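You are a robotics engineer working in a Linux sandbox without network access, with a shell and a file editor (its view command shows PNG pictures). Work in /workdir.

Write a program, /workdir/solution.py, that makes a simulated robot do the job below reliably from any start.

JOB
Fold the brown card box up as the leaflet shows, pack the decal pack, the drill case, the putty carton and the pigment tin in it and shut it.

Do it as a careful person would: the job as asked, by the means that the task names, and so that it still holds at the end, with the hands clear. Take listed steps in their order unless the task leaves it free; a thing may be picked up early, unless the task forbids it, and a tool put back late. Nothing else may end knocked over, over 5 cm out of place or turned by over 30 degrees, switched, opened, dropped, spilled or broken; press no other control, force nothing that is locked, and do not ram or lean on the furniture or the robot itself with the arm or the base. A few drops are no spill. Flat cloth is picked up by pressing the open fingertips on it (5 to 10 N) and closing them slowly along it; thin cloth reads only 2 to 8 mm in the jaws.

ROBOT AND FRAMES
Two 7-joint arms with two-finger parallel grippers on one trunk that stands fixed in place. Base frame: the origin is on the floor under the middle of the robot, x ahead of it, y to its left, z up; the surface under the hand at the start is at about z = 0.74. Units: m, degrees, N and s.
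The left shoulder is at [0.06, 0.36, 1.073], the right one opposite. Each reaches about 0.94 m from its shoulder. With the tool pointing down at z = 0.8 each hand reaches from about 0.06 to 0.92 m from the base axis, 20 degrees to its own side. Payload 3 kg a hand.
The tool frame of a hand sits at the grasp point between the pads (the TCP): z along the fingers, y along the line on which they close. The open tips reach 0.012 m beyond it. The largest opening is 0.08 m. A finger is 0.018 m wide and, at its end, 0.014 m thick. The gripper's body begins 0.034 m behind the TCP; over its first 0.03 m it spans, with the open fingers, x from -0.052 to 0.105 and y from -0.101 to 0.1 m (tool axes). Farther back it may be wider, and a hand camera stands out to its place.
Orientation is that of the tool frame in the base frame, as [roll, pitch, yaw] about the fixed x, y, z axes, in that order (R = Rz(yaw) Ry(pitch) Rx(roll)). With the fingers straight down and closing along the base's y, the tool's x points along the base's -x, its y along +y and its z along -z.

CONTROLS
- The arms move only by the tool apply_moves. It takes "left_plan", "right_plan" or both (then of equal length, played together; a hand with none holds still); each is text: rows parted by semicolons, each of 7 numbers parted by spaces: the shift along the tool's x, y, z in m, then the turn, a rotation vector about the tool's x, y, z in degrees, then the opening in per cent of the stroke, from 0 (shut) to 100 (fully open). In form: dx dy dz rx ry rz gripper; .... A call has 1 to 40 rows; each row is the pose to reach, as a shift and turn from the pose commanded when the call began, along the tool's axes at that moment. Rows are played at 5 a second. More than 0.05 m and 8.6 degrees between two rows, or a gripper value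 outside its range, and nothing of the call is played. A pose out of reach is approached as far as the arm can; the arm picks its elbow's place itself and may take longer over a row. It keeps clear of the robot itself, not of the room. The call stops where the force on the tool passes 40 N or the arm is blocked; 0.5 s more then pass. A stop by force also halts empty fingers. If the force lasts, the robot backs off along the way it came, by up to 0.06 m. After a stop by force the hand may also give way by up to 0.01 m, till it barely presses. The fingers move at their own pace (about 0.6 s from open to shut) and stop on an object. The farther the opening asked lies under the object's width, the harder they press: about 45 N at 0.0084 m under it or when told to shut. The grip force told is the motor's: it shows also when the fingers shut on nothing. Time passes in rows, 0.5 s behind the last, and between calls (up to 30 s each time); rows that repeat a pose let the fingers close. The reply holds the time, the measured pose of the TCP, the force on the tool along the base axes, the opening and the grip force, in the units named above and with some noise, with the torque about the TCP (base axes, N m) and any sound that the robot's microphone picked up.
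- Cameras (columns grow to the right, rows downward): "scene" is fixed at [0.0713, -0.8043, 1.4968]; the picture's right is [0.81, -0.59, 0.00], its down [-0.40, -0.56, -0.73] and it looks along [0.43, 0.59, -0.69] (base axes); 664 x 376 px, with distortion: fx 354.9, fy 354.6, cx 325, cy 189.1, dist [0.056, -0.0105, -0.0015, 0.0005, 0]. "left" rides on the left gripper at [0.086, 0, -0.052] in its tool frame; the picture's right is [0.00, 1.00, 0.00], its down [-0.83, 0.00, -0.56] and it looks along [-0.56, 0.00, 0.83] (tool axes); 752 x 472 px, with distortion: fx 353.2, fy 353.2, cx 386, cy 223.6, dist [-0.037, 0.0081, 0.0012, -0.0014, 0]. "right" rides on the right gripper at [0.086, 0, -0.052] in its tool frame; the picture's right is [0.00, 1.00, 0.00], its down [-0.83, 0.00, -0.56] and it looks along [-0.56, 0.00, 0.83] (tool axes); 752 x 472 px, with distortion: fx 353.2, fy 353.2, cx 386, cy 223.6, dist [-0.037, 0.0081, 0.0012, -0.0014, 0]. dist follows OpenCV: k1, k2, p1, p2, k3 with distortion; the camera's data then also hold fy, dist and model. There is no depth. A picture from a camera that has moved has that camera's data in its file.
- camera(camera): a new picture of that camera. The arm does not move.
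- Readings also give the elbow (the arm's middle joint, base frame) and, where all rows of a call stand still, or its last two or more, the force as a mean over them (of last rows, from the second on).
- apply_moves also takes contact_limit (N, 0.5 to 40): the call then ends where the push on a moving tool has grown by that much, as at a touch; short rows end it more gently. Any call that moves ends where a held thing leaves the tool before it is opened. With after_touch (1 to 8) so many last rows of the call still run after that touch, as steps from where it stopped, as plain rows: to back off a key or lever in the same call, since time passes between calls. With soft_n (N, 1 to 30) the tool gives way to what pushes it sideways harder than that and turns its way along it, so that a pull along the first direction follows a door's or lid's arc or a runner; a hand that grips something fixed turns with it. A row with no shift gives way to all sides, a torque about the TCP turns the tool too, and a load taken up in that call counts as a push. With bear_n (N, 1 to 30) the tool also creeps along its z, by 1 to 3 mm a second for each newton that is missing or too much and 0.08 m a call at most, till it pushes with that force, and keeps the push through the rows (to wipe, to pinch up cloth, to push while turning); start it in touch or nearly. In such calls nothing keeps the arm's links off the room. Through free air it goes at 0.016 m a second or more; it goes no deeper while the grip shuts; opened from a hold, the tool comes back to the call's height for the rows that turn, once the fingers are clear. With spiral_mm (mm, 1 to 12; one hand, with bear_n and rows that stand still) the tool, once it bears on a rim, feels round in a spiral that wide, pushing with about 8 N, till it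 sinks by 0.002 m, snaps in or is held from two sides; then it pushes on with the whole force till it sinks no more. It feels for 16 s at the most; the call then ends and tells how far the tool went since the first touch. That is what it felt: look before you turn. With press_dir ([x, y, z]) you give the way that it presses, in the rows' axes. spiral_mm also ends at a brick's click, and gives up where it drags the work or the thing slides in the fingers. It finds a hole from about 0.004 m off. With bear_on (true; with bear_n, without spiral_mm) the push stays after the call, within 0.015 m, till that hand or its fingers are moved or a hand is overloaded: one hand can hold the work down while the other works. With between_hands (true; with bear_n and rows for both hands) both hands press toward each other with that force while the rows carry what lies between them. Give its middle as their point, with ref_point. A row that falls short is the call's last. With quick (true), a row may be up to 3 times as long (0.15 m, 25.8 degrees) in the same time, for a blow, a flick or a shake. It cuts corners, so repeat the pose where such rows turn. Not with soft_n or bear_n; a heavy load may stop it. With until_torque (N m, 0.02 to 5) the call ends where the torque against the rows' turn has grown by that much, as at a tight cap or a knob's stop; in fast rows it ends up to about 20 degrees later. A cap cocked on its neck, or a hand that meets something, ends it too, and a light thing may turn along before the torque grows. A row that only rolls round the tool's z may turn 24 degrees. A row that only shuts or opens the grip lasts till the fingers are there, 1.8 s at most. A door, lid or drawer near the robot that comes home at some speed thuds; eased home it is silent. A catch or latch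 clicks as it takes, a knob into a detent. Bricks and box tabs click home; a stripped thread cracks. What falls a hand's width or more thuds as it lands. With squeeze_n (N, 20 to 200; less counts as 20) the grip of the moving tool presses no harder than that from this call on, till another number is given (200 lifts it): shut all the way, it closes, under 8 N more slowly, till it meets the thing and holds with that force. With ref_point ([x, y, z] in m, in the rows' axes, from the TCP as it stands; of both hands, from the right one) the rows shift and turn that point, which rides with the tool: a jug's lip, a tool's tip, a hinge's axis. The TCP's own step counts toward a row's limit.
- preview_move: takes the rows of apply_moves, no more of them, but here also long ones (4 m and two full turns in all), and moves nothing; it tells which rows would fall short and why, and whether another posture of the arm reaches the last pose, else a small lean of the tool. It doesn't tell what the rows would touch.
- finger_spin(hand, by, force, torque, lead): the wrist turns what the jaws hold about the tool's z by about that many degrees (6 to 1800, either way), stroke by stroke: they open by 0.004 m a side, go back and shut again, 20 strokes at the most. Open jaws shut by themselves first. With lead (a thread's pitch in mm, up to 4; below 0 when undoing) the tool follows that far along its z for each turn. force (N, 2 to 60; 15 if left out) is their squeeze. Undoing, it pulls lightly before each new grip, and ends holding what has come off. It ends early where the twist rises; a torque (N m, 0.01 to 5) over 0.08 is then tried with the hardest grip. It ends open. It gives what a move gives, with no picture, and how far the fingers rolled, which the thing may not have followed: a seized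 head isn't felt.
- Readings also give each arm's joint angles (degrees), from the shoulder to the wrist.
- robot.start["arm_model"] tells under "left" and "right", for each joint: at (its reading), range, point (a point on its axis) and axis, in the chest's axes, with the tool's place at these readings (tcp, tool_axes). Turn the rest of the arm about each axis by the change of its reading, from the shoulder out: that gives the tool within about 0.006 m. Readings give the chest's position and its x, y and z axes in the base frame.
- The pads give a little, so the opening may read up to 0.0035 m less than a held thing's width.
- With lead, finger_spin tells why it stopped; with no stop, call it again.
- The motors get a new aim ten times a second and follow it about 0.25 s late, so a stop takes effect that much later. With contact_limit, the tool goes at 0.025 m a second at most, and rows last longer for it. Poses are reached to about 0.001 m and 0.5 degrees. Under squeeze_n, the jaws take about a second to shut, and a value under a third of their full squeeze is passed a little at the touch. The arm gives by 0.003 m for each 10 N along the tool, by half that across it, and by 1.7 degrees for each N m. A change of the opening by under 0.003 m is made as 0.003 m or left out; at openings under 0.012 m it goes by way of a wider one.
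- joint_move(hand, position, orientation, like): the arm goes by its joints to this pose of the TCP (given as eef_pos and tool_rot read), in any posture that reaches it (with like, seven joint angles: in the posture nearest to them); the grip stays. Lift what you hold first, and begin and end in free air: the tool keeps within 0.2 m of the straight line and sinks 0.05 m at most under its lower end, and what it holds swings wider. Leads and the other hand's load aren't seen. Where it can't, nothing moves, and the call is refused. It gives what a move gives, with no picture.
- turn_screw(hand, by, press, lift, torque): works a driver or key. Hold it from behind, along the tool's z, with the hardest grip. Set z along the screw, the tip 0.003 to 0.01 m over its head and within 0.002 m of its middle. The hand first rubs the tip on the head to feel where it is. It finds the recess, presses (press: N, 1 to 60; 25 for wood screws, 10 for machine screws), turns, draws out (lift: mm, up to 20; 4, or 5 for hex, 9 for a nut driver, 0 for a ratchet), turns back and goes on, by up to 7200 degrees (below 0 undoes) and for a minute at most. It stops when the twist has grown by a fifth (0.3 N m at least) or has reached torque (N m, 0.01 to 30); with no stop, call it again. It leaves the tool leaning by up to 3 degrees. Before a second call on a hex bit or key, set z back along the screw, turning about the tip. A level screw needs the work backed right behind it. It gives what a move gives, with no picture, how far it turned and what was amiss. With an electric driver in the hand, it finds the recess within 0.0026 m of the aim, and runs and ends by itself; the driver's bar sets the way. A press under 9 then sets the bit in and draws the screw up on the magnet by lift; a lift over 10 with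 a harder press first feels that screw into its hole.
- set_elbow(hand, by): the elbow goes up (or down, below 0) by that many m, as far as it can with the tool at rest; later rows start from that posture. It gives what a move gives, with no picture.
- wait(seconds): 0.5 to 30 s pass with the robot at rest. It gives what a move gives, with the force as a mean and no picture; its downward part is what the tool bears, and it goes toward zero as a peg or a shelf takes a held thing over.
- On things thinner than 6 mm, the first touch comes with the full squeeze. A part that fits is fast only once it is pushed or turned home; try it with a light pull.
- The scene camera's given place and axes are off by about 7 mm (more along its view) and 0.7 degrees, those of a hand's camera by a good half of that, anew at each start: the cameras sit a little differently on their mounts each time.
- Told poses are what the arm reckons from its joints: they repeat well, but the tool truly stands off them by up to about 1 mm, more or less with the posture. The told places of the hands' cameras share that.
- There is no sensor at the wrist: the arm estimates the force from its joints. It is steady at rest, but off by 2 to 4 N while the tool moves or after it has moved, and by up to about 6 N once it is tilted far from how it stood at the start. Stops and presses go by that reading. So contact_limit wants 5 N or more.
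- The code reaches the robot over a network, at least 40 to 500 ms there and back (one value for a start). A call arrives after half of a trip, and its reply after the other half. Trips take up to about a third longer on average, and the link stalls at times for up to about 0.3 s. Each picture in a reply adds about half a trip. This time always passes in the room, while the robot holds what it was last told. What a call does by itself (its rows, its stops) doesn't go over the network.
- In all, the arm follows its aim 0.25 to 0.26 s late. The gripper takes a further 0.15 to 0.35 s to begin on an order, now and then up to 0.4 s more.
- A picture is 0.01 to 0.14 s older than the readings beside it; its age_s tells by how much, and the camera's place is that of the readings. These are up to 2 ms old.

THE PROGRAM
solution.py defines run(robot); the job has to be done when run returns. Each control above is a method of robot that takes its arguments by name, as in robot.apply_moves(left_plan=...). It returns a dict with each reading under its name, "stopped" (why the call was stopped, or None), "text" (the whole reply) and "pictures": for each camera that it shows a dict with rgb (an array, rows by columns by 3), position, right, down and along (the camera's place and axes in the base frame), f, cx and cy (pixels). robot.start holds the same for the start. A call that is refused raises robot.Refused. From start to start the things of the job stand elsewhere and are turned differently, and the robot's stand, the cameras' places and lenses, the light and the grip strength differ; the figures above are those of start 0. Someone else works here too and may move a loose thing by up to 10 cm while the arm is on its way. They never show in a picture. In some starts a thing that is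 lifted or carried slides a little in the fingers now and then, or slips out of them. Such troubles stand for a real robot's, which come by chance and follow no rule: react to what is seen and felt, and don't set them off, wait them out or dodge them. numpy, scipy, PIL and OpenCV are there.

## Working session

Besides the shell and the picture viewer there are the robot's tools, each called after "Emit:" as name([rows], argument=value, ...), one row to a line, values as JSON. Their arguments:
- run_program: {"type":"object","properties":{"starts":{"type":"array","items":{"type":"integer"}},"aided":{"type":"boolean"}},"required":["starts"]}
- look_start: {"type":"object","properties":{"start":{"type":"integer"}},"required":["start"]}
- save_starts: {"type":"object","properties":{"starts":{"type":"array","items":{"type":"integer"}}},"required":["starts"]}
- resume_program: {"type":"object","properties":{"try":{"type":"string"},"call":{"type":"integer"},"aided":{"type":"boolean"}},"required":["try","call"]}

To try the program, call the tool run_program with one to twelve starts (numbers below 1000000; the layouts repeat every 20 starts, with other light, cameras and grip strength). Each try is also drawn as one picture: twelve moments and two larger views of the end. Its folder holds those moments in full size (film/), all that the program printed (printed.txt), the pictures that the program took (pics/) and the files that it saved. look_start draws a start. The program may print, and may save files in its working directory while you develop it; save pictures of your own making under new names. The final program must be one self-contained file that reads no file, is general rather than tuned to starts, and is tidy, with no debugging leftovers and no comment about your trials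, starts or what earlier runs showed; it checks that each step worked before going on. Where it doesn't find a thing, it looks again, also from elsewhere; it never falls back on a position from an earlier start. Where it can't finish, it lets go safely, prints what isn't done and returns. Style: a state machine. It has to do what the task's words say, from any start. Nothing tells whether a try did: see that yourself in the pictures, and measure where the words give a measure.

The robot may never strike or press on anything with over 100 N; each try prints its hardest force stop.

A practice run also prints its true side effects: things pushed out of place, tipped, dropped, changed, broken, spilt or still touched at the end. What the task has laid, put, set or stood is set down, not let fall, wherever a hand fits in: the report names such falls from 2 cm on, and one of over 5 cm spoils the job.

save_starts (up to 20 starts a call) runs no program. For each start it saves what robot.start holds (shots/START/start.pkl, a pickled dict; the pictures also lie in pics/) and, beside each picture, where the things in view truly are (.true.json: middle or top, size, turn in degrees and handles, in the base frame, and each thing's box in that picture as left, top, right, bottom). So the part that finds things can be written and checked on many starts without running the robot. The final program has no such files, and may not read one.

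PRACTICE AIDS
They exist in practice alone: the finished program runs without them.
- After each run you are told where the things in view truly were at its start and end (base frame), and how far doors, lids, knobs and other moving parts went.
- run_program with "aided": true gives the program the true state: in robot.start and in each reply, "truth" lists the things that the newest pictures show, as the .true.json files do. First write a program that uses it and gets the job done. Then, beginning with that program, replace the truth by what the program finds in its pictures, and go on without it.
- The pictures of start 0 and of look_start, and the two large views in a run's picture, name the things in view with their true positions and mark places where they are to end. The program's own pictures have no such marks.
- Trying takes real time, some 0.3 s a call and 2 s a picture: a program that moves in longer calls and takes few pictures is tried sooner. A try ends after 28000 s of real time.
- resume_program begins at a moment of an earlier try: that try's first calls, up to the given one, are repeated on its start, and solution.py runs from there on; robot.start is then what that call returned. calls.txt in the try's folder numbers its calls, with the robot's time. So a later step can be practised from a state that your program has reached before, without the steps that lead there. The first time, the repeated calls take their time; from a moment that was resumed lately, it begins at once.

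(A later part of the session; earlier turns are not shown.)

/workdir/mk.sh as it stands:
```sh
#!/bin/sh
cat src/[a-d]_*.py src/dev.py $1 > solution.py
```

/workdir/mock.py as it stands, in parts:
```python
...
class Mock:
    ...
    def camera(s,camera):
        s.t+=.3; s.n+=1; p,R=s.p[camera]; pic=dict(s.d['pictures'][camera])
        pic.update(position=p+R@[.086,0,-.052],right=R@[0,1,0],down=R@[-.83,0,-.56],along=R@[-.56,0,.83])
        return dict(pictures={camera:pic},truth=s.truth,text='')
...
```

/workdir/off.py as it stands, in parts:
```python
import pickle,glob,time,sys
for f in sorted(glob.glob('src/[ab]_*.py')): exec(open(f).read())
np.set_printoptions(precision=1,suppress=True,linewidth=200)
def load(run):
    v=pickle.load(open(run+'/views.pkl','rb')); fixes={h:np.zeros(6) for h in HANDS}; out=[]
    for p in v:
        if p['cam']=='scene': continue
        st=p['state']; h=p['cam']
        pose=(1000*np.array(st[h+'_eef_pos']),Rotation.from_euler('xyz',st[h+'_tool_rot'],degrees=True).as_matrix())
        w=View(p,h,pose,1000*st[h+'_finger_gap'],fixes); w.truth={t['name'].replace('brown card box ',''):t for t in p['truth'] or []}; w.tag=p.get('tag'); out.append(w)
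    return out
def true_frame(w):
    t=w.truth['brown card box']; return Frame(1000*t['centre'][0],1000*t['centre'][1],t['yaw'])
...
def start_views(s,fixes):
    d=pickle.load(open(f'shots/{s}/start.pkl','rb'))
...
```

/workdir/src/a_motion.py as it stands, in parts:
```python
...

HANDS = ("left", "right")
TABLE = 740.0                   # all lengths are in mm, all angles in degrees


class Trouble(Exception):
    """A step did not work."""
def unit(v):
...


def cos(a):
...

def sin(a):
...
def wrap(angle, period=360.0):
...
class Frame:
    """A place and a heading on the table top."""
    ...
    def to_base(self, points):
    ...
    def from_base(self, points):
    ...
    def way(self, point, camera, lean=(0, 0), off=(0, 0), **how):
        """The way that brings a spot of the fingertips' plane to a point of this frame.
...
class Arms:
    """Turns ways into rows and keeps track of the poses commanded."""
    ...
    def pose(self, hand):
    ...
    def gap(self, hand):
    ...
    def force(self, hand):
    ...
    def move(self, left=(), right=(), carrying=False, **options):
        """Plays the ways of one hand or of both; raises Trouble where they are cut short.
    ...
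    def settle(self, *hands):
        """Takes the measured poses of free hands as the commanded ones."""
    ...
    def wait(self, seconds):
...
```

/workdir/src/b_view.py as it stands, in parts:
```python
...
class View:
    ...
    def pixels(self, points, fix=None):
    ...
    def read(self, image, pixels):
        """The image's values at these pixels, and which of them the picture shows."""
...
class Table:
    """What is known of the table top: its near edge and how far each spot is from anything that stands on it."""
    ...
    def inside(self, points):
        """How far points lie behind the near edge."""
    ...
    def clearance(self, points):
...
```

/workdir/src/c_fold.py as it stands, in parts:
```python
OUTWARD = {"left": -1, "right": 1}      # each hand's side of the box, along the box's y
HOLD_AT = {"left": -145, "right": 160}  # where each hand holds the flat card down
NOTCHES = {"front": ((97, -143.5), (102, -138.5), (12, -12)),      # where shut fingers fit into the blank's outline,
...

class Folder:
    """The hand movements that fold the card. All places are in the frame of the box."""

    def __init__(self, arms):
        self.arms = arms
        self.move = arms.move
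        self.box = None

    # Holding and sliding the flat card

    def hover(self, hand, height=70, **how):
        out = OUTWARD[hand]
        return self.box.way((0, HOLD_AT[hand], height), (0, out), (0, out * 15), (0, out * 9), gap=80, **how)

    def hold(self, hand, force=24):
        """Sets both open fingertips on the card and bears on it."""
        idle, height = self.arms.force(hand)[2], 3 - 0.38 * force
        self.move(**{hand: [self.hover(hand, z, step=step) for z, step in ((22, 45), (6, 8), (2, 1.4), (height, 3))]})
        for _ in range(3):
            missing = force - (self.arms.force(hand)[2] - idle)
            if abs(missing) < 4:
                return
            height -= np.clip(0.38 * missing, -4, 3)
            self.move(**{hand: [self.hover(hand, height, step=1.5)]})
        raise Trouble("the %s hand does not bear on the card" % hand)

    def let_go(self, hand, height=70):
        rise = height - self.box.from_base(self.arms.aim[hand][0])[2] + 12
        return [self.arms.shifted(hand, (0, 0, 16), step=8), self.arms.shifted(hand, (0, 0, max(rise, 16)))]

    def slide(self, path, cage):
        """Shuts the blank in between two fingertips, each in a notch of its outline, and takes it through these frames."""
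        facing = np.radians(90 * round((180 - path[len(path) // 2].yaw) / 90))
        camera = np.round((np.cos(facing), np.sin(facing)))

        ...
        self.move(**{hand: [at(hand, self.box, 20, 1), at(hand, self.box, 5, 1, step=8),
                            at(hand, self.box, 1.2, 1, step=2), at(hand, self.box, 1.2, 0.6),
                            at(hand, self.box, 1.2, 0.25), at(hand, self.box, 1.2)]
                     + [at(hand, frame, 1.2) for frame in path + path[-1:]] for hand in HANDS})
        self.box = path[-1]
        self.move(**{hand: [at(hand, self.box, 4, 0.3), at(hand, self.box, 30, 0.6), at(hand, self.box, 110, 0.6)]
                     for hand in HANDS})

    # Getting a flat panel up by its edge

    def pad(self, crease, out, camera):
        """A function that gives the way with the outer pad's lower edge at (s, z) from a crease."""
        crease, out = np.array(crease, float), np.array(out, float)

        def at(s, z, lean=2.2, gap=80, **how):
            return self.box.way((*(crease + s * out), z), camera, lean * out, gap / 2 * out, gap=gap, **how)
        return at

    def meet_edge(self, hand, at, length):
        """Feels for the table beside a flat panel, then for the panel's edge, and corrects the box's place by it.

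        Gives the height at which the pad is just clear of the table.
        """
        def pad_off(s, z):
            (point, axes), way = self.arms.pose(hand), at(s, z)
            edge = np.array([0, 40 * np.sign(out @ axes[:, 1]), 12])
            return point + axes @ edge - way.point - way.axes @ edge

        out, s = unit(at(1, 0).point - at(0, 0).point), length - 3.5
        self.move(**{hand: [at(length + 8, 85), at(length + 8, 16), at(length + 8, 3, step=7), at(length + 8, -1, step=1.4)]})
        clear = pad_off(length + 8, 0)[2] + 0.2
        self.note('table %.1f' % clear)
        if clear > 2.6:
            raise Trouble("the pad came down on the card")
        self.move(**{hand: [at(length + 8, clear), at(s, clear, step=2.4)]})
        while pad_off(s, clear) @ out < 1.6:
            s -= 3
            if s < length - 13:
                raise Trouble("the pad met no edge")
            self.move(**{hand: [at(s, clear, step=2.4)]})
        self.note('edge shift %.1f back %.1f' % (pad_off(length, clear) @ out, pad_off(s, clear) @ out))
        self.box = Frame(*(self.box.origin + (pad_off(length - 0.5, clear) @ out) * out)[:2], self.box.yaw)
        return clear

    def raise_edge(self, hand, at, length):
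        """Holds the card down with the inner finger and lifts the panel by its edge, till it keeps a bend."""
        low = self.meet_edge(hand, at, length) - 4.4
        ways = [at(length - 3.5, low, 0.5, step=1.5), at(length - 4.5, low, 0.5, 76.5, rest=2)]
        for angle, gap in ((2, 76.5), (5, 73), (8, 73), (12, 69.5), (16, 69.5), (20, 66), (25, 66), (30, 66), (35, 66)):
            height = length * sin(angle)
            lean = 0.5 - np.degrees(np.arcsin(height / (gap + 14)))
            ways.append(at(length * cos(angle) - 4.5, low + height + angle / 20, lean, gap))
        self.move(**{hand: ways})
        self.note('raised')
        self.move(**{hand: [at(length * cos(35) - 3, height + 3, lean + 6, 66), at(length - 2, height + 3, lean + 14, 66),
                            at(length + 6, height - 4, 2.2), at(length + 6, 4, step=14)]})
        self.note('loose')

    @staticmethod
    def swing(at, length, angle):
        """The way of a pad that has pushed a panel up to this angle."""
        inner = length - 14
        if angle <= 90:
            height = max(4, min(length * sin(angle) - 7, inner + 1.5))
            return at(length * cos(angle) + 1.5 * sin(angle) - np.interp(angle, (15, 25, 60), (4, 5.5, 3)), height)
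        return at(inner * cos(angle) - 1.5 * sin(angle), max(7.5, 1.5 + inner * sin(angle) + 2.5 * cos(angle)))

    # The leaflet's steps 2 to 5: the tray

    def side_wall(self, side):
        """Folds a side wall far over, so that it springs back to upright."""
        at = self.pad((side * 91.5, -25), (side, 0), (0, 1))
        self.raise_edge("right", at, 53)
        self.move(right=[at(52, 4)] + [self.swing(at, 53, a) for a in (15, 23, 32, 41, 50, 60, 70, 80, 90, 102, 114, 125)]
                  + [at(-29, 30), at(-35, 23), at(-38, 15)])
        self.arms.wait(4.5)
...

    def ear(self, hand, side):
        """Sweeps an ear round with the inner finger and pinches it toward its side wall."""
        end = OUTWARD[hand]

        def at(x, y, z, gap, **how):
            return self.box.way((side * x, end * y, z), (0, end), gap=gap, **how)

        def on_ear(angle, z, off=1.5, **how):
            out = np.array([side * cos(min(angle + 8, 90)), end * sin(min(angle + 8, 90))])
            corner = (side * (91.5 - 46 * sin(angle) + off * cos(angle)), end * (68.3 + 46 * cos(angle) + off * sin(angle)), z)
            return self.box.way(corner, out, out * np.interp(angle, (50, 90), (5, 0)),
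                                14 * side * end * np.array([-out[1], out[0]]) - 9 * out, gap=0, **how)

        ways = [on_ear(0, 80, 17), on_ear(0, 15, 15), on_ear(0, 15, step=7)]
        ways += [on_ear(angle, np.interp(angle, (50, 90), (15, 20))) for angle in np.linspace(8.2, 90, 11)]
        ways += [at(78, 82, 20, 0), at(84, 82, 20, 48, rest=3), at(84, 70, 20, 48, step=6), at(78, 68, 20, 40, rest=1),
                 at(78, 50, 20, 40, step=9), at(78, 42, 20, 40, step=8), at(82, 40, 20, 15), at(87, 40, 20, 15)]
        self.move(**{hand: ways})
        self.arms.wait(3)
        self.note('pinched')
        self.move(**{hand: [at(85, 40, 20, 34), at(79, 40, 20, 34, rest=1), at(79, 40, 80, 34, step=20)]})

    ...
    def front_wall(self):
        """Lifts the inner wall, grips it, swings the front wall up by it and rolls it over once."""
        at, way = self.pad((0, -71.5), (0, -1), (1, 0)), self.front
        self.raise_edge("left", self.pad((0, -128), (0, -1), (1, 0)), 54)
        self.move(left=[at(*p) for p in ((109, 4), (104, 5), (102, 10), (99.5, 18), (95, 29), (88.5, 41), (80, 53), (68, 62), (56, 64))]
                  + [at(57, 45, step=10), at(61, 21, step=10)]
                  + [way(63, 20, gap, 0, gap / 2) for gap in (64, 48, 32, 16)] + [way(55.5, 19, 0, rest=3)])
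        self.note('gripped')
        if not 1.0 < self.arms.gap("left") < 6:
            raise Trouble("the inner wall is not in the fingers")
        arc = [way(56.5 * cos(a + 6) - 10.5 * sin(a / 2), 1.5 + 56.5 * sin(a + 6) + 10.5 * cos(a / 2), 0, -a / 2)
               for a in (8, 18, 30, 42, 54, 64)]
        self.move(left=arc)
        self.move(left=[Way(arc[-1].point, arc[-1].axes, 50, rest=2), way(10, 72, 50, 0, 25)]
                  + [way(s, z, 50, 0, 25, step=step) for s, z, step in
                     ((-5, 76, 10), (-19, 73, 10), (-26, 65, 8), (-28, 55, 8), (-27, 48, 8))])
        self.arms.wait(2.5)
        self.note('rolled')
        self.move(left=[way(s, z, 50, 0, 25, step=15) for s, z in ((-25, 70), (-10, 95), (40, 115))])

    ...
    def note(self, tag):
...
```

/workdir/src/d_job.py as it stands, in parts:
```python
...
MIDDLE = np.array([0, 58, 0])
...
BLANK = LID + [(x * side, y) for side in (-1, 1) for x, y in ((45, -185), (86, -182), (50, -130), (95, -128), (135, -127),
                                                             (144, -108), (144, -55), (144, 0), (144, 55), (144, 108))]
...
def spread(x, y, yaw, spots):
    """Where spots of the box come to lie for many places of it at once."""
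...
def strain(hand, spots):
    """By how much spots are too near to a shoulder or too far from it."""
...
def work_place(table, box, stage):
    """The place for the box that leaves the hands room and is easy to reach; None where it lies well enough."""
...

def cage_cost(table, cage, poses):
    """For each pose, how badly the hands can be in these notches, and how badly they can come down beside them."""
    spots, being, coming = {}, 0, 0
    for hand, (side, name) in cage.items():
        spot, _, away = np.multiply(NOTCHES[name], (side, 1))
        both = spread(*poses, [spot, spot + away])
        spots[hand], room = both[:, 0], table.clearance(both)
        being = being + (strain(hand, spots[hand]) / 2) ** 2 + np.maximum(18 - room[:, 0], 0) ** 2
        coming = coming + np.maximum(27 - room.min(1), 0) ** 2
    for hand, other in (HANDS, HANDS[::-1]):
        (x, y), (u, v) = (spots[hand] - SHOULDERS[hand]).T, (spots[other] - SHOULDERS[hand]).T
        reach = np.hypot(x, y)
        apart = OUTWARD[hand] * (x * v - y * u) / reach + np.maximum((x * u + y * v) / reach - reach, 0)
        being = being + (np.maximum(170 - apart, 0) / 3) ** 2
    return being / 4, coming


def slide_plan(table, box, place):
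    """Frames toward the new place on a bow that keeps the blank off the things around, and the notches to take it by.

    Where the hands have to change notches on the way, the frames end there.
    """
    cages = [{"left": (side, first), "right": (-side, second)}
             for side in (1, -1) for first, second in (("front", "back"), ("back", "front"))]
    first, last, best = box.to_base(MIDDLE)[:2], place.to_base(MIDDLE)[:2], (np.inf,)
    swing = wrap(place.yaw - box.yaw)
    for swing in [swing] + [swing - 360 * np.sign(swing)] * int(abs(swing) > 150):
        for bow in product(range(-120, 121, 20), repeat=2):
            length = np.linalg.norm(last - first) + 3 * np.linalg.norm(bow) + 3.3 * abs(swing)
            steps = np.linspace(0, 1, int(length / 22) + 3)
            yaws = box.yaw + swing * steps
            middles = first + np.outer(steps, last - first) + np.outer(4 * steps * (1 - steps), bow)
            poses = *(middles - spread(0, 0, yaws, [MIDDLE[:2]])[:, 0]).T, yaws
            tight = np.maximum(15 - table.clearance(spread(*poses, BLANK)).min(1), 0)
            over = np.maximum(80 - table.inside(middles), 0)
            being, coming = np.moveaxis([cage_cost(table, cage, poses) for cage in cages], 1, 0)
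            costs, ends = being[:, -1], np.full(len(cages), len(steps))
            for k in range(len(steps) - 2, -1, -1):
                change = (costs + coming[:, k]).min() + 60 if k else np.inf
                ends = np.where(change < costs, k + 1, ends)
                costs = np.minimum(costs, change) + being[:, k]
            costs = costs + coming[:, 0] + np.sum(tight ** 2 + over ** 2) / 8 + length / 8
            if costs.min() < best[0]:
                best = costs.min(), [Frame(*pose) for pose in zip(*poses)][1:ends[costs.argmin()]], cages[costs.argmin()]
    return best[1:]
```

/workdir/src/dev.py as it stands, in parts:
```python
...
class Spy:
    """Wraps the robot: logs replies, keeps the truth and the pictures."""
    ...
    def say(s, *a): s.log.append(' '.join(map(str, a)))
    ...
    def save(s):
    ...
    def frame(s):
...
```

View /workdir/runs/063_start22/film.png

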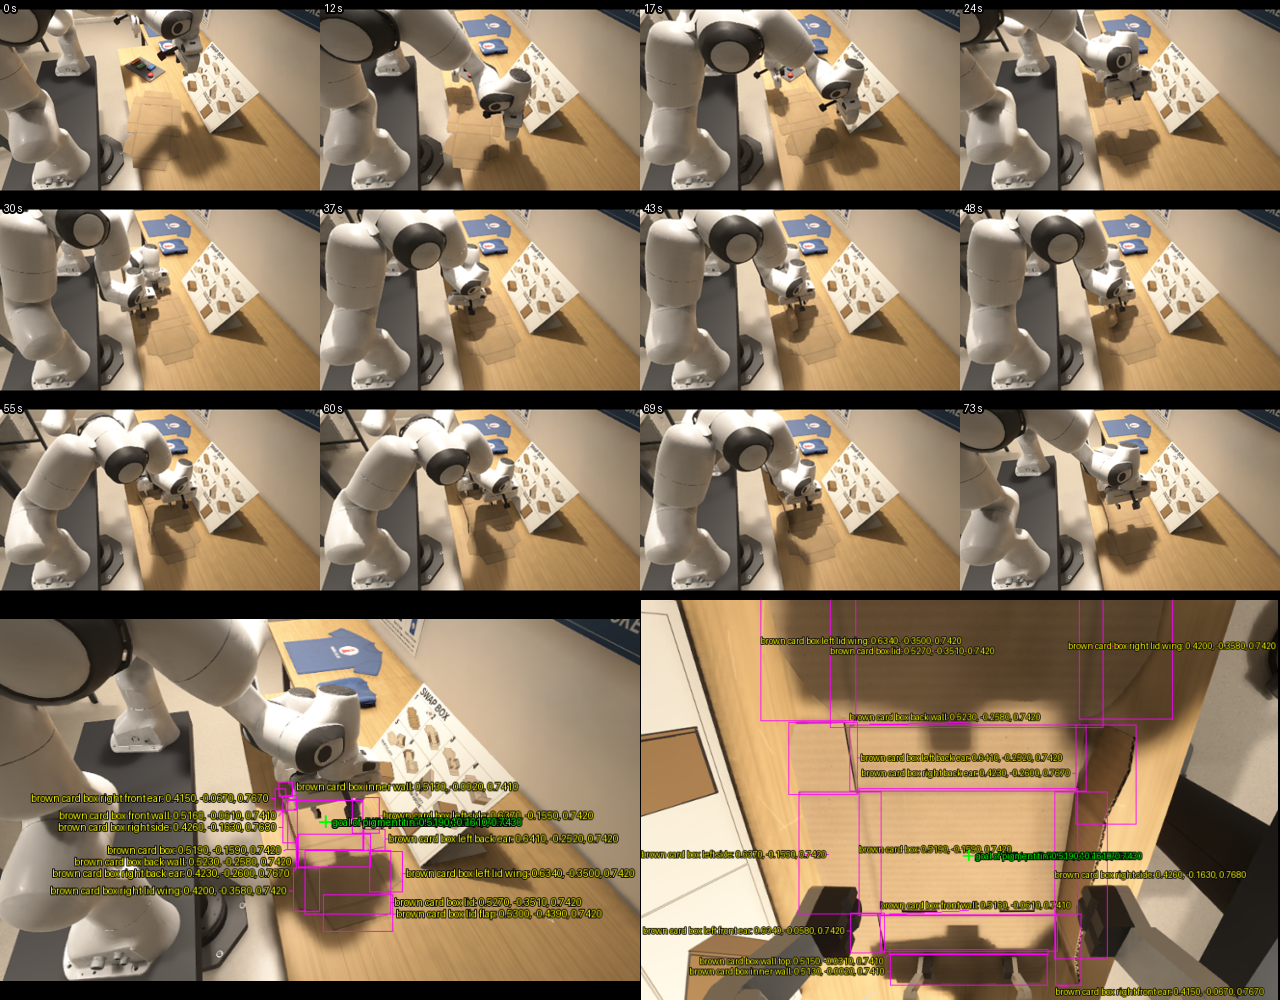

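```bash
cd /workdir && cat > e23.py <<'E'


def run(robot):
    spy = Spy(robot); arms = Arms(spy); f = Folder(arms)
    try:
        side = -1; out = np.array([side, 0.]); name = 'right side' if side > 0 else 'left side'
        for variant in ('inner', 'plain', 'grow', 'bear', 'inner80', 'fast'):
            spy.camera(camera='left'); f.box = B = spy.frame()
            def at(s, z, lean=2.2, gap=80, **how): return B.way((side * (91.5 + s), -25, z), (0, 1), lean * out, gap / 2 * out, gap=gap, **how)
            def pad(): return B.from_base(arms.pose('right')[0] + arms.pose('right')[1] @ (0, arms.gap('right') / 2 * sgn, 12))
            def look(tag):
                spy.camera(camera='left'); t = spy.T; z = B.axes.T @ arms.pose('right')[1][:, 2]
                spy.say(tag, 'pad', pad()[[0, 2]], 'lean %.1f g%.1f' % (-side * np.degrees(z[0]), arms.gap('right')), 'F', (B.axes.T @ arms.force('right'))[[0, 2]], 'L', B.axes.T @ arms.force('left'),
                        'S', t.get(name, {}).get('now'), 'box', B.from_base(spy.frame().origin)[:2], round(wrap(spy.frame().yaw - B.yaw), 1))
            sgn = side * np.sign((f.box.axes.T @ at(0, 0).axes)[0, 1])
            L = 53; spy.say('--', variant)
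            arms.move(right=[at(L + 7, 70), at(L + 7, 16), at(L + 7, 3, step=7), at(L + 7, -1, step=1.4)])
            z = pad()[2] + 0.2
            arms.move(right=[at(L + 7, z), at(L - 3.5, z, step=2.4)]); look('met')
            L = abs(pad()[0]) - 91.5 + .5
            def plain(a, over): return at(L - over - 53 * (1 - cos(a)), z + 53 * sin(a))
            def up(a, gap):
                h = 53 * sin(a)
                return at(L - 4.5 - 53 * (1 - cos(a)), z - 4.4 + h, 0.5 - np.degrees(np.arcsin(h / (gap + 14))), gap)
            if variant == 'inner':
                arms.move(right=[at(L - 3.5, z - 4.4, 0.5, step=1.5)]); look('press')
                arms.move(right=[at(L - 4.5, z - 4.4, 0.5, 76.5, rest=2)]); look('76')
                arms.move(right=[up(a, g) for a, g in ((2, 76.5), (5, 73))]); look('5')
                arms.move(right=[up(a, g) for a, g in ((8, 73), (13, 69.5))]); look('13')
            if variant == 'inner80':
                arms.move(right=[at(L - 4.5, z - 4.4, 0.5, step=1.5)]); look('press')
                arms.move(right=[up(a, 80) for a in (2, 5)]); look('5')
                arms.move(right=[up(a, 80) for a in (8, 13)]); look('13')
            if variant == 'plain':
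                arms.move(right=[plain(a, 4.5) for a in (0, 2, 5)]); look('5')
                arms.move(right=[plain(a, 4.5) for a in (8, 13)]); look('13')
            if variant == 'grow':
                arms.move(right=[plain(a, 5 + .4 * a) for a in (0, 2, 5)]); look('5')
                arms.move(right=[plain(a, 5 + .4 * a) for a in (8, 13)]); look('13')
            if variant == 'fast':
                arms.move(right=[plain(a, 6 + .4 * a) for a in (0, 13)]); look('13')
            if variant == 'bear':
                d = arms.aim['right'][1].T @ B.axes @ (-side, 0, 0)
                arms.move(right=[plain(a, 4) for a in (0, 0, 0, 2, 4, 6, 8, 10, 13)], bear_n=8, press_dir=[float(v) for v in d]); look('13')
                arms.settle('right')
            arms.move(right=[at(L + 8, 13, step=4), at(62, 70)])
    except Trouble as e: spy.say(e); f.note('trouble')
    finally: spy.save()
E
./mk.sh e23.py
```

```text
(no output)
```

Emit:
resume_program(try="runs/063_start22", call=21, aided=true)

```text
start 22: the program ran to its end; ended at 111 s after 56 calls; force stops 0; side effects: swap box inner is still touched; picture: runs/064_start22/film.png
truly, at the start (base frame, m): brown card box middle [0.481, -0.178, 0.741], turned 160.0 degrees; decal pack middle [0.484, 0.257, 0.756], turned 29.0 degrees; brown card box inside top [0.48, -0.179, 0.743], turned 160.0 degrees; drill case middle [0.553, 0.224, 0.756], turned 38.0 degrees; putty carton middle [0.456, 0.319, 0.757], turned 36.0 degrees; pigment tin middle [0.528, 0.143, 0.757], turned 33.0 degrees; supplies board middle [0.506, 0.242, 0.744], turned 33.0 degrees; brown card box left side middle [0.592, -0.218, 0.741], turned to -0.0 degrees (shut 90.0, open 0.0); box leaflet middle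 [0.815, -0.153, 0.873], turned -90.0 degrees; brown card box left front ear middle [0.625, -0.126, 0.741], turned to -0.0 degrees (shut 90.0, open 0.0); brown card box front wall middle [0.514, -0.085, 0.741], turned to -0.0 degrees (shut 90.0, open 0.0); brown card box left back ear middle [0.559, -0.309, 0.741], turned to 0.0 degrees (shut 90.0, open 0.0); brown card box wall top middle [0.524, -0.057, 0.741], turned to -0.0 degrees (shut 90.0, open 0.0); brown card box inner wall middle [0.534, -0.029, 0.741], turned to -0.0 degrees (shut 90.0, open 0.0); brown card box back wall middle [0.448, -0.27, 0.741], turned to -0.0 degrees (shut 90.0, open 0.0); brown card box left lid wing middle [0.516, -0.397, 0.741], turned to 0.0 degrees (shut 90.0, open 0.0)
truly, at the end (base frame, m): brown card box middle [0.509, -0.161, 0.742], turned 179.0 degrees; decal pack middle [0.484, 0.257, 0.756], turned 29.0 degrees; brown card box inside top [0.509, -0.163, 0.743], turned 179.0 degrees; brown card box wall top middle [0.51, -0.033, 0.741], turned to -0.6 degrees (shut 90.0, open 0.0); brown card box inner wall middle [0.51, -0.004, 0.741], turned to 0.6 degrees (shut 90.0, open 0.0); brown card box front wall middle [0.51, -0.063, 0.741], turned to 0.0 degrees (shut 90.0, open 0.0); brown card box left side middle [0.627, -0.163, 0.742], turned to 0.7 degrees (shut 90.0, open 0.0); brown card box left front ear middle [0.628, -0.065, 0.742], turned to 0.1 degrees (shut 90.0, open 0.0); brown card box right front ear middle [0.409, -0.064, 0.767], turned to -14.2 degrees (shut 90.0, open 0.0); brown card box left back ear middle [0.626, -0.26, 0.742], turned to 0.7 degrees (shut 90.0, open 0.0); brown card box right side middle [0.416, -0.161, 0.768], turned to 86.2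 degrees (shut 90.0, open 0.0); box leaflet middle [0.815, -0.153, 0.873], turned -90.0 degrees; brown card box back wall middle [0.508, -0.26, 0.742], turned to -0.1 degrees (shut 90.0, open 0.0); brown card box left lid wing middle [0.614, -0.357, 0.742], turned to 0.0 degrees (shut 90.0, open 0.0); brown card box right back ear middle [0.407, -0.257, 0.768], turned to -14.3 degrees (shut 90.0, open 0.0); brown card box lid middle [0.507, -0.353, 0.742], turned to 0.1 degrees (shut 90.0, open 0.0)
truly, parts that move: brown card box left side turns from 90 (shut) to 0 (open) degrees: -0 at the start, -0.3 to 16 on the way, 0.7 at the end; brown card box left front ear turns from 90 (shut) to 0 (open) degrees: -0 at the start, -0 to 0.1 on the way, 0.1 at the end; brown card box front wall turns from 90 (shut) to 0 (open) degrees: -0 at the start, -0.9 to 0.1 on the way, 0 at the end; brown card box left back ear turns from 90 (shut) to 0 (open) degrees: 0 at the start, 0 to 0.8 on the way, 0.7 at the end; brown card box wall top turns from 90 (shut) to 0 (open) degrees: -0 at the start, -0.6 to -0 on the way, -0.6 at the end; brown card box inner wall turns from 90 (shut) to 0 (open) degrees: -0 at the start, -0 to 0.8 on the way, 0.6 at the end; brown card box back wall turns from 90 (shut) to 0 (open) degrees: -0 at the start, -0.7 to -0 on the way, -0.1 at the end; brown card box left lid wing turns from 90 (shut) to 0 (open) degrees: 0 at the start, 0 to 0 on the way, 0 at the end
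```

```bash
cd /workdir && d=$(ls -d runs/* | tail -1); cut -c1-200 $d/log.txt | sed 's/  */ /g'
```

```text
-- inner
met pad [-143.1 3.2] lean 1.8 g80.2 F [-1.8 -0.8] L [-1.9 0.3 16.9] S 0.0 box [ 1.4 -0. ] -0.2
press pad [-143. 2.1] lean 0.7 g80.2 F [-0.6 7.2] L [-2.3 0.1 16.5] S 0.3 box [ 2.2 -0.1] -0.4
76 pad [-142.4 2.5] lean 0.5 g76.4 F [-3. 6.7] L [-1.9 -0.1 17.4] S 0.8 box [2.3 0.9] -0.4
5 pad [-140.3 6. ] lean -2.0 g73.3 F [2.4 6.6] L [-2. -0. 17.2] S 1.1 box [2.3 0.9] -0.4
13 pad [-137. 12.5] lean -7.0 g69.9 F [6.8 7.1] L [-2.4 0.1 17. ] S 1.1 box [2.3 0.9] -0.4
-- plain
met pad [-143.9 3.1] lean 1.6 g80.2 F [-4. -0.5] L [-1.1 0. 18.1] S 1.4 box [ 0.7 -0. ] -0.3
5 pad [-142.7 7.3] lean 1.6 g80.2 F [-5.2 -1.7] L [-0.3 0. 18.3] S 5.5 box [ 1.4 -0. ] -0.2
13 pad [-139. 13.8] lean 1.9 g79.8 F [ 1.3 -0.8] L [-0.6 0.2 17.7] S 0.1 box [ 2.1 -0.1] -0.5
-- grow
met pad [-144.2 3.2] lean 1.8 g80.2 F [-6.9 -1.6] L [ 0.1 0.1 18.5] S 1.5 box [0. 0.] 0.0
5 pad [-142.3 8.5] lean 1.6 g80.2 F [-9.8 -2.3] L [ 2.7 -0.6 19.3] S 7.0 box [ 2.1 -0.1] -0.5
13 pad [-138.7 15.9] lean 1.5 g80.2 F [-11.8 -2.1] L [ 4.4 -1.4 20.6] S 14.2 box [ 4.3 -0.1] -0.9
-- bear
met pad [-144.4 3.6] lean 1.8 g80.2 F [-5.9 -1. ] L [ 4.2 -0.8 20.4] S 1.7 box [0. 1.] -0.0
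13 pad [-138.9 13.9] lean 2.1 g79.8 F [ 0.4 -2.2] L [ 4. -0.5 19.9] S -0.3 box [1.1 1. ] -0.5
-- inner80
met pad [-144.1 3.4] lean 1.7 g80.2 F [-7.2 -0.8] L [ 4.2 -0.1 20.2] S 2.5 box [ 0.4 -0. ] -0.2
press pad [-144. 2.9] lean 0.2 g80.2 F [-7.9 5.5] L [ 4.5 -0.4 20.7] S 2.1 box [ 0.4 -0. ] -0.2
5 pad [-143.8 6.4] lean -2.2 g79.8 F [-9.3 5. ] L [ 4.3 -0.2 20.4] S 6.0 box [ 0.4 -0. ] -0.2
13 pad [-141.4 13.7] lean -6.7 g79.0 F [-5.4 4.9] L [ 4.1 0.1 20. ] S 0.0 box [ 0.4 -0. ] -0.2
-- fast
met pad [-144.4 3.1] lean 1.7 g80.2 F [-6.4 -0.1] L [ 4.2 -0. 20.3] S 1.4 box [ 0.3 -0. ] -0.1
13 pad [-138.2 16.3] lean 1.4 g80.2 F [-13.9 -0.9] L [ 6.8 -0.3 20.1] S 16.0 box [ 4.5 -0. ] -1.1
```

```bash
cd /workdir && grep -n "def loosen" -A12 old_c_fold.py; grep -n "RISE =" old_c_fold.py; grep -n "def front_wall" -A14 old_c_fold.py
```

```text
49:    def loosen(at, length, squeeze=7.5, angles=(3, 7, 12, 18, 24, 29)):
50-        """Lifts a panel by friction till it keeps a bend, lets it go and sets the pad under its edge."""
51-        top = length * sin(angles[-1])
52-        return ([at(length * cos(a) - squeeze, PAD + length * sin(a)) for a in angles]
53-                + [at(length + 5, top), at(length + 5, 4, step=12), at(length + 4, 1.2, step=1.5),
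54-                   at(length - squeeze, 1.2, step=6)])
55-
56-    @staticmethod
57-    def swing(at, length, angle, squeeze=7.5):
58-        """The way of a pad that has pushed a panel up to this angle."""
59-        inner = length - 14
60-        if angle <= 90:
61-            height = max(1.2, min(length * sin(angle) - 5, inner + 1.5))
65:    RISE = (11, 17, 24, 32, 41, 50, 60, 70, 80, 90)
112:    def front_wall(self):
113-        cam = lambda *c: [self.arms.robot.camera(camera=k) for k in c]
114-        at = self.pad((0, -71.5), (0, -1), (1, 0))
115-        self.meet_edge("left", at, 110.5, above=90)
116-        self.go('lift', left=[at(*p) for p in ((101.7, 3), (101, 9), (99.7, 17), (97, 26), (92.5, 36))])
117-        self.go('retake', left=[at(115, 34, step=15), at(115, 4, step=15), at(114, 1.2, step=1.5), at(103, 1.2, step=6)])
118-        self.go('rise', left=[at(*p) for p in ((101.5, 8), (99, 18), (95, 29), (88.5, 41), (80, 53), (68, 62), (56, 64))])
119-        self.go('down', left=[at(57, 45, step=10), at(61, 21, step=10)])
120-        self.go('grip', left=[self.front(63, 20, gap, 0, gap / 2) for gap in (64, 48, 32, 16)] + [self.front(55.5, 19, 0, rest=3)])
121-        arc = [self.front(56.5 * cos(a + 6) - 10.5 * sin(a / 2), 1.5 + 56.5 * sin(a + 6) + 10.5 * cos(a / 2), 0, -a / 2)
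122-               for a in (8, 18, 30, 42, 54, 64)]
123-        self.go('arc', left=arc)
124-        self.go('open', left=[Way(arc[-1].point, arc[-1].axes, 50, rest=2), self.front(10, 72, 50, 0, 25)])
125-        self.go('up', left=[self.front(s, z, 50, 0, 25, step=10) for s, z in ((-5, 76), (-19, 73))])
126-        self.go('roll', left=[self.front(s, z, 50, 0, 25, step=8) for s, z in ((-26, 65),)])
```

```bash
cd /workdir && python - <<'E'
s=open('src/c_fold.py').read()
# constants
i=s.index('HOLD_AT ='); j=s.index('class Folder')
s=s[:i]+'''

def end_of(hand, yaw):
    """The end of the box that lies on this hand's side: -1 for the front, 1 for the lid."""
    return OUTWARD[hand] * (1 if cos(yaw) < 0 else -1)


'''+s[j:]
i=s.index('    # Holding and sliding'); j=s.index('    def let_go')
s=s[:i]+'''    # Holding and sliding the flat card

    def hover(self, hand, height=70, out=145, **how):
        end = end_of(hand, self.box.yaw)
        return self.box.way((0, end * out, height), (0, end), (0, end * 15), (0, end * 9), gap=80, **how)

    def hold(self, hand, out=145, force=25):
        """Sets both open fingertips on the card and bears on it."""
        idle, height = self.arms.force(hand)[2], 3 - 0.38 * force
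        self.move(**{hand: [self.hover(hand, z, out, step=step) for z, step in ((22, 45), (6, 8), (2, 1.4), (height, 3))]})
        for _ in range(3):
            missing = force - (self.arms.force(hand)[2] - idle)
            if abs(missing) < 4:
                return
            height -= np.clip(0.38 * missing, -4, 3)
            self.move(**{hand: [self.hover(hand, height, out, step=1.5)]})
        raise Trouble("the %s hand does not bear on the card" % hand)

'''+s[j:]
i=s.index('    def slide'); j=s.index('    # Getting a flat')
s=s[:i]+'''    def slide(self, hand, side, path, camera):
        """Grips a side wall that stands and takes the card through these frames by it."""
        def at(frame, height, gap, **how):
            return frame.way((side * 92, 0, height), (0, camera), gap=gap, **how)

        self.move(**{hand: [at(self.box, 100, 50), at(self.box, 28, 50, step=25), at(self.box, 28, 0, rest=2)]}, squeeze_n=40)
        self.note('handle')
        if not 1.0 < self.arms.gap(hand) < 6:
            raise Trouble("the side wall is not in the fingers")
        self.move(**{hand: [at(frame, 30, 0) for frame in [self.box] + path] + [at(path[-1], 28, 0, rest=1)]}, carrying=True)
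        self.box = path[-1]
        self.note('slid')
        self.move(**{hand: [at(self.box, 28, 30, rest=1), at(self.box, 110, 30)]}, squeeze_n=200)

'''+s[j:]
i=s.index('    def meet_edge'); j=s.index('    @staticmethod\n    def swing')
s=s[:i]+'''    def raise_edge(self, hand, at, length):
        """Feels for the table beside a flat panel, then lifts the panel by pushing on its edge, till it keeps a bend.

        Gives the height to ask for that has the pad just clear of the table.
        """
        def pad_off(s, z):
            (point, axes), way = self.arms.pose(hand), at(s, z)
            edge = np.array([0, 40 * np.sign(out @ axes[:, 1]), 12])
            return point + axes @ edge - way.point - way.axes @ edge

        out, beside = unit(at(1, 0).point - at(0, 0).point), length + 8
        self.move(**{hand: [at(beside, 85), at(beside, 16), at(beside, 4, step=6)]})
        lag = pad_off(beside, 4)[2]
        self.move(**{hand: [at(beside, -2.8 - lag, step=1.8)]})
        table = max(pad_off(beside, 0)[2], -0.8)
        self.note('lag %.1f table %.1f' % (lag, table))
        if table > 2.4:
            raise Trouble("the pad came down on something")
        low = table + 0.6 - lag
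        lift = [(length * cos(angle) - min(6 + 0.4 * angle, 13), low + length * sin(angle)) for angle in (7, 14, 22, 31)]
        self.move(**{hand: [at(beside, low), at(length - 5, low, step=2.7)] + [at(*spot) for spot in lift]})
        back = pad_off(*lift[-1]) @ out
        self.note('raised back %.1f' % back)
        self.move(**{hand: [at(length + 4, lift[-1][1], step=8), at(length + 4, low + 1.5, step=14)]})
        self.note('loose')
        if back < 2.5:
            raise Trouble("the pad slipped off the edge")
        self.box = Frame(*(self.box.origin - np.clip(12 - back, 0, 8) * 0.7 * out)[:2], self.box.yaw)
        return low + 1.5

'''+s[j:]
old=s[s.index('    @staticmethod\n    def swing'):s.index('    def ear(')]
new='''    @staticmethod
    def swing(at, length, angle):
        """The way of a pad that has pushed a panel up to this angle."""
        inner = length - 14
        if angle <= 90:
            height = min(length * sin(angle) - 7, inner + 1.5)
            return at(length * cos(angle) + 1.5 * sin(angle) - np.interp(angle, (15, 25, 60), (6, 7, 3)), height)
        return at(inner * cos(angle) - 1.5 * sin(angle), max(7.5, 1.5 + inner * sin(angle) + 2.5 * cos(angle)))

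    # The leaflet's steps 2 to 5: the tray

    def side_wall(self, hand, side):
        """Folds a side wall far over, so that it springs back to upright."""
        end = end_of(hand, self.box.yaw)
        at = self.pad((side * 91.5, -25 * end), (side, 0), (0, end))
        low = self.raise_edge(hand, at, 53)
        self.move(**{hand: [at(49, low, step=5)] + [self.swing(at, 53, a) for a in (16, 23, 32, 41, 50, 60, 70, 80, 90, 102, 114, 125)]
                     + [at(-29, 30), at(-35, 23), at(-38, 15)]})
        self.arms.wait(4.5)
        self.note('held')
        self.move(**{hand: [at(-30, 30), at(-12, 42), at(16, 42), at(16, 80)]})

'''
s=s.replace(old,new)
s=s.replace('''        self.raise_edge("left", self.pad((0, -128), (0, -1), (1, 0)), 54)
        self.move(left=[at(*p) for p in ((109, 4), (104, 5), (102, 10), (99.5, 18),''','''        low = self.raise_edge("left", self.pad((0, -128), (0, -1), (1, 0)), 54)
        self.move(left=[at(106, low, step=5)] + [at(*p) for p in ((102.5, 6), (101, 11), (98.5, 18),''')
open('src/c_fold.py','w').write(s)

s=open('src/d_job.py').read()
i=s.index('def cage_cost')
s=s[:i]+'''def first_wall(table, box):
    """The side wall that is easiest to fold where the blank lies, and the hand for it."""
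    def cost(hand, side):
        place, end = (box.x, box.y, box.yaw), end_of(hand, box.yaw)
        room = table.clearance(spread(*place, [(side * 165, -25 * end), (side * 190, -45 * end), (side * 190, -5 * end)]))
        wrists = {hand: [(side * 111, -25 * end), (side * 13, -25 * end)], OTHER[hand]: [(0, -205 * end)]}
        reach = sum(strain(each, spread(*place, wrists[each])).max() for each in HANDS)
        return max(18 - room.min(), 0) + reach / 2 + 3 * (hand == "left") + 2 * (side * cos(box.yaw) > 0)

    return min(product(HANDS, (1, -1)), key=lambda choice: cost(*choice))


def slide_plan(table, box, place, side):
    """How to take the card to a new place by a side wall: the hand, the frames to pass and the camera's side.

    The frames lie on a bow that keeps the card off the things around.
    """
    first, last, best = box.to_base(MIDDLE)[:2], place.to_base(MIDDLE)[:2], (np.inf,)
    swing = wrap(place.yaw - box.yaw)
    for swing in [swing] + [swing - 360 * np.sign(swing)] * int(abs(swing) > 150):
        for bow in product(range(-120, 121, 20), repeat=2):
            length = np.linalg.norm(last - first) + 3 * np.linalg.norm(bow) + 3.3 * abs(swing)
            steps = np.linspace(0, 1, int(length / 22) + 3)
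            yaws = box.yaw + swing * steps
            middles = first + np.outer(steps, last - first) + np.outer(4 * steps * (1 - steps), bow)
            poses = *(middles - spread(0, 0, yaws, [MIDDLE[:2]])[:, 0]).T, yaws
            tight = np.maximum(15 - table.clearance(spread(*poses, BLANK)).min(1), 0)
            over = np.maximum(60 - table.inside(middles), 0)
            for hand in HANDS:
                reach = strain(hand, spread(*poses, [(side * 92, 0)])[:, 0])
                cost = np.sum(tight ** 2 + over ** 2 + (reach / 2) ** 2) + length + 100 * (hand == "left")
                camera = np.sign(sin(box.yaw + swing / 2)) if abs(swing) > 90 else end_of(hand, box.yaw)
                if cost < best[0]:
                    best = cost, hand, [Frame(*pose) for pose in zip(*poses)][1:], camera
    return best[1:]
'''
open('src/d_job.py','w').write(s)
s=open('src/a_motion.py').read()
s=s.replace('HANDS = ("left", "right")\n','HANDS = ("left", "right")\nOTHER = {"left": "right", "right": "left"}\n')
open('src/a_motion.py','w').write(s)
E
cat > t7.py <<'E'
from off import *
for f in ('src/c_fold.py','src/d_job.py'): exec(open(f).read())
runs=['runs/063_start%d'%k for k in (20,21,22,23,29,38)]+['runs/015_start%d'%k for k in (4,5,6,7,8)]
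ims=[]
for run in runs:
    vs=load(run); k=int(run.split('start')[1])
    top=[v for v in vs if v.tag and 'survey' in v.tag] or vs[:2]
    st=[v for v in vs if v.tag and v.tag.startswith('0 ')] or start_views(k,vs[0].fixes)
    box=true_frame([v for v in top if v.hand=='right'][0]); table=Table(top+st,box); t=time.time()
    h,side=first_wall(table,box)
    p=work_place(table,box,'tray')
    o=(run[5:],np.round([box.x,box.y,box.yaw]),'edge',round(table.edge),h,side)
    im=np.dstack([np.uint8(np.clip(table.room*4+128,0,255))]*3); im[table.room<0]=(0,0,90)
    def draw(P,c):
        for q in P: cv2.circle(im,tuple(int(a) for a in ((q[:2]-table.CORNER)/5)[::-1]),1,c,-1)
    draw(spread(box.x,box.y,box.yaw,BLANK),(255,0,0))
    L=pickle.load(open('layouts.pkl','rb'))[k%20]
    for n,t in L.items():
        if 'board' in n: draw(spread(1000*t['centre'][0],1000*t['centre'][1],t['yaw'],[(a*80,b*130) for a in(-1,0,1) for b in (-1,0,1)]),(0,255,255))
    if p:
        hand,path,cam=slide_plan(table,box,p,side); draw(spread(p.x,p.y,p.yaw,BLANK),(0,160,0))
        o+=(np.round([p.x,p.y,path[-1].yaw]),hand,len(path),cam,round(min(table.clearance(spread(q.x,q.y,q.yaw,BLANK)).min() for q in path)))
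    print(*o); ims.append(im[::-1,::-1][20:,:250])
while len(ims)%4: ims.append(ims[0]*0)
cv2.imwrite('v/a.png',cv2.resize(np.vstack([np.hstack(ims[i:i+4]) for i in range(0,len(ims),4)]),None,fx=1.4,fy=1.4,interpolation=0))
E
python t7.py
```

```text
063_start20 [ 416. -226.  166.] edge 235 right 1 [ 430. -280.  185.] right 7 1 16
063_start21 [ 464. -259. -153.] edge 276 right 1 [ 485. -290. -181.] right 7 1 33
063_start22 [ 481. -178.  160.] edge 312 right 1 [ 520. -170.  182.] right 8 1 25
063_start23 [ 437. -297.   -8.] edge 225 right -1 [ 490. -180. -181.] right 35 -1.0 15
063_start29 [ 402.  -30. -156.] edge 211 right 1 [ 450. -100. -181.] right 9 1 21
063_start38 [ 689. -217.  145.] edge 495 left 1 [ 610. -150.  176.] right 10 1 16
015_start4 [ 448. -187.  165.] edge 285 right 1 [ 445. -160.  182.] right 5 1 19
015_start5 [ 502. -159.  161.] edge 290 right 1 [ 500. -210.  179.] right 7 1 13
015_start6 [ 510. -171. -178.] edge 288 right 1 [ 515. -230. -175.] right 5 1 26
015_start7 [ 478. -149. -168.] edge 290 right 1 [ 480. -160. -181.] right 4 1 38
015_start8 [ 523. -211. -160.] edge 290 right 1 [ 535. -190. -178.] right 5 1 52
```

View /workdir/v/a.png

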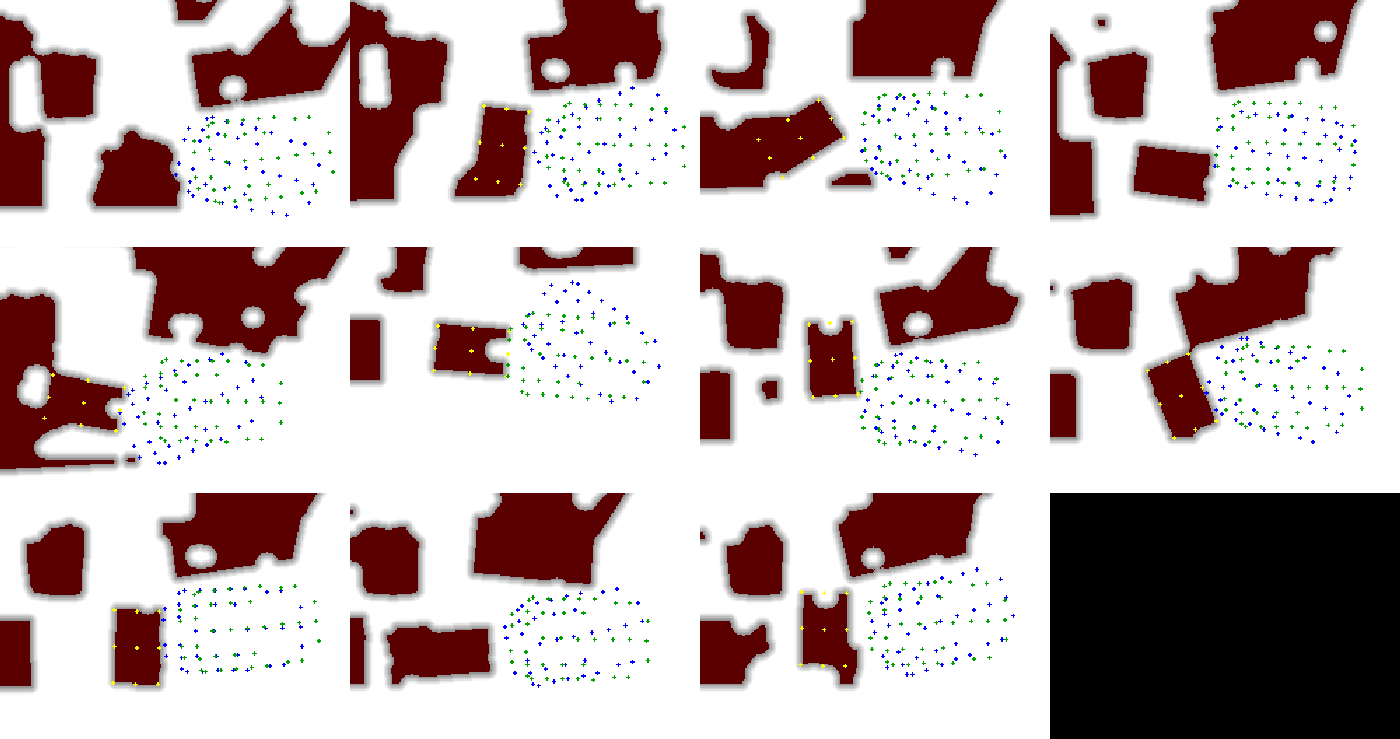

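```bash
cd /workdir && cat > t8.py <<'E'
from off import *
runs=['runs/063_start%d'%k for k in (20,21,22,23,29,38)]+['runs/015_start%d'%k for k in (4,5,6,7,8)]
for run in runs:
    vs=load(run); k=int(run.split('start')[1]); L=pickle.load(open('layouts.pkl','rb'))[k%20]
    v=[v for v in vs if v.hand=='left' and v.tag and 'survey' in v.tag] or [v for v in vs if v.hand=='left'][:1]; v=v[0]
    box=true_frame([w for w in vs if 'brown card box' in w.truth][0]); o=run[9:]
    pts={n[:5]:1000*np.array(L[n]['centre'])+(0,0,8) for n in ('decal pack','drill case','putty carton','pigment tin')}
    pts['card']=box.to_base((0,-100,3)); pts['wood']=box.to_base((-135,-165,0))
    for n,p in pts.items():
        c,sh=v.read(cv2.GaussianBlur(v.rgb,(0,0),1.5),v.pixels(p[None,None])); c=c[0,0]+4
        o+=' %s %d %.2f %.2f|'%(n,c.mean(),np.log(c[0]/c[1]),np.log(c[1]/c[2]))
    print(o)
E
python t8.py
```

```text
start20 decal 251 -0.03 0.06| drill 187 -0.18 -0.26| putty 258 0.00 0.00| pigme 201 0.34 0.07| card 189 0.21 0.32| wood 201 0.21 0.39|
start21 decal 184 -0.15 0.20| drill 168 -0.19 -0.24| putty 130 0.33 0.39| pigme 192 0.30 0.08| card 167 0.20 0.33| wood 190 0.16 0.35|
start22 decal 256 -0.00 0.03| drill 258 -0.00 0.00| putty 178 0.25 0.36| pigme 254 0.00 0.04| card 191 0.18 0.34| wood 157 0.22 0.46|
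start23 decal 245 -0.09 0.05| drill 224 -0.13 -0.15| putty 169 0.28 0.38| pigme 80 0.70 0.13| card 157 0.13 0.28| wood 162 0.16 0.38|
start29 decal 84 -0.26 0.36| drill 190 -0.14 -0.21| putty 79 0.64 0.79| pigme 235 0.10 0.06| card 215 0.15 0.31| wood 72 0.08 0.08|
start38 decal 67 -0.19 0.26| drill 92 -0.07 -0.13| putty 86 0.36 0.22| pigme 102 0.90 0.12| card 33 0.06 0.11| wood 159 0.21 0.41|
start4 decal 42 -0.45 0.51| drill 76 -0.11 -0.16| putty 52 0.65 1.33| pigme 166 0.33 0.10| card 161 0.17 0.33| wood 174 0.18 0.43|
start5 decal 132 -0.16 0.15| drill 160 -0.18 -0.24| putty 121 0.43 0.51| pigme 167 0.42 0.07| card 160 0.16 0.31| wood 57 0.03 0.08|
start6 decal 139 -0.20 0.25| drill 160 -0.01 -0.12| putty 153 0.34 0.39| pigme 113 0.59 0.09| card 179 0.24 0.30| wood 154 0.27 0.43|
start7 decal 133 -0.14 0.13| drill 244 -0.02 -0.01| putty 155 0.27 0.26| pigme 107 0.52 0.09| card 176 0.15 0.27| wood 109 0.20 0.37|
start8 decal 108 -0.27 0.30| drill 120 -0.05 -0.08| putty 65 0.61 0.88| pigme 91 0.58 0.17| card 162 0.18 0.35| wood 185 0.17 0.40|
```

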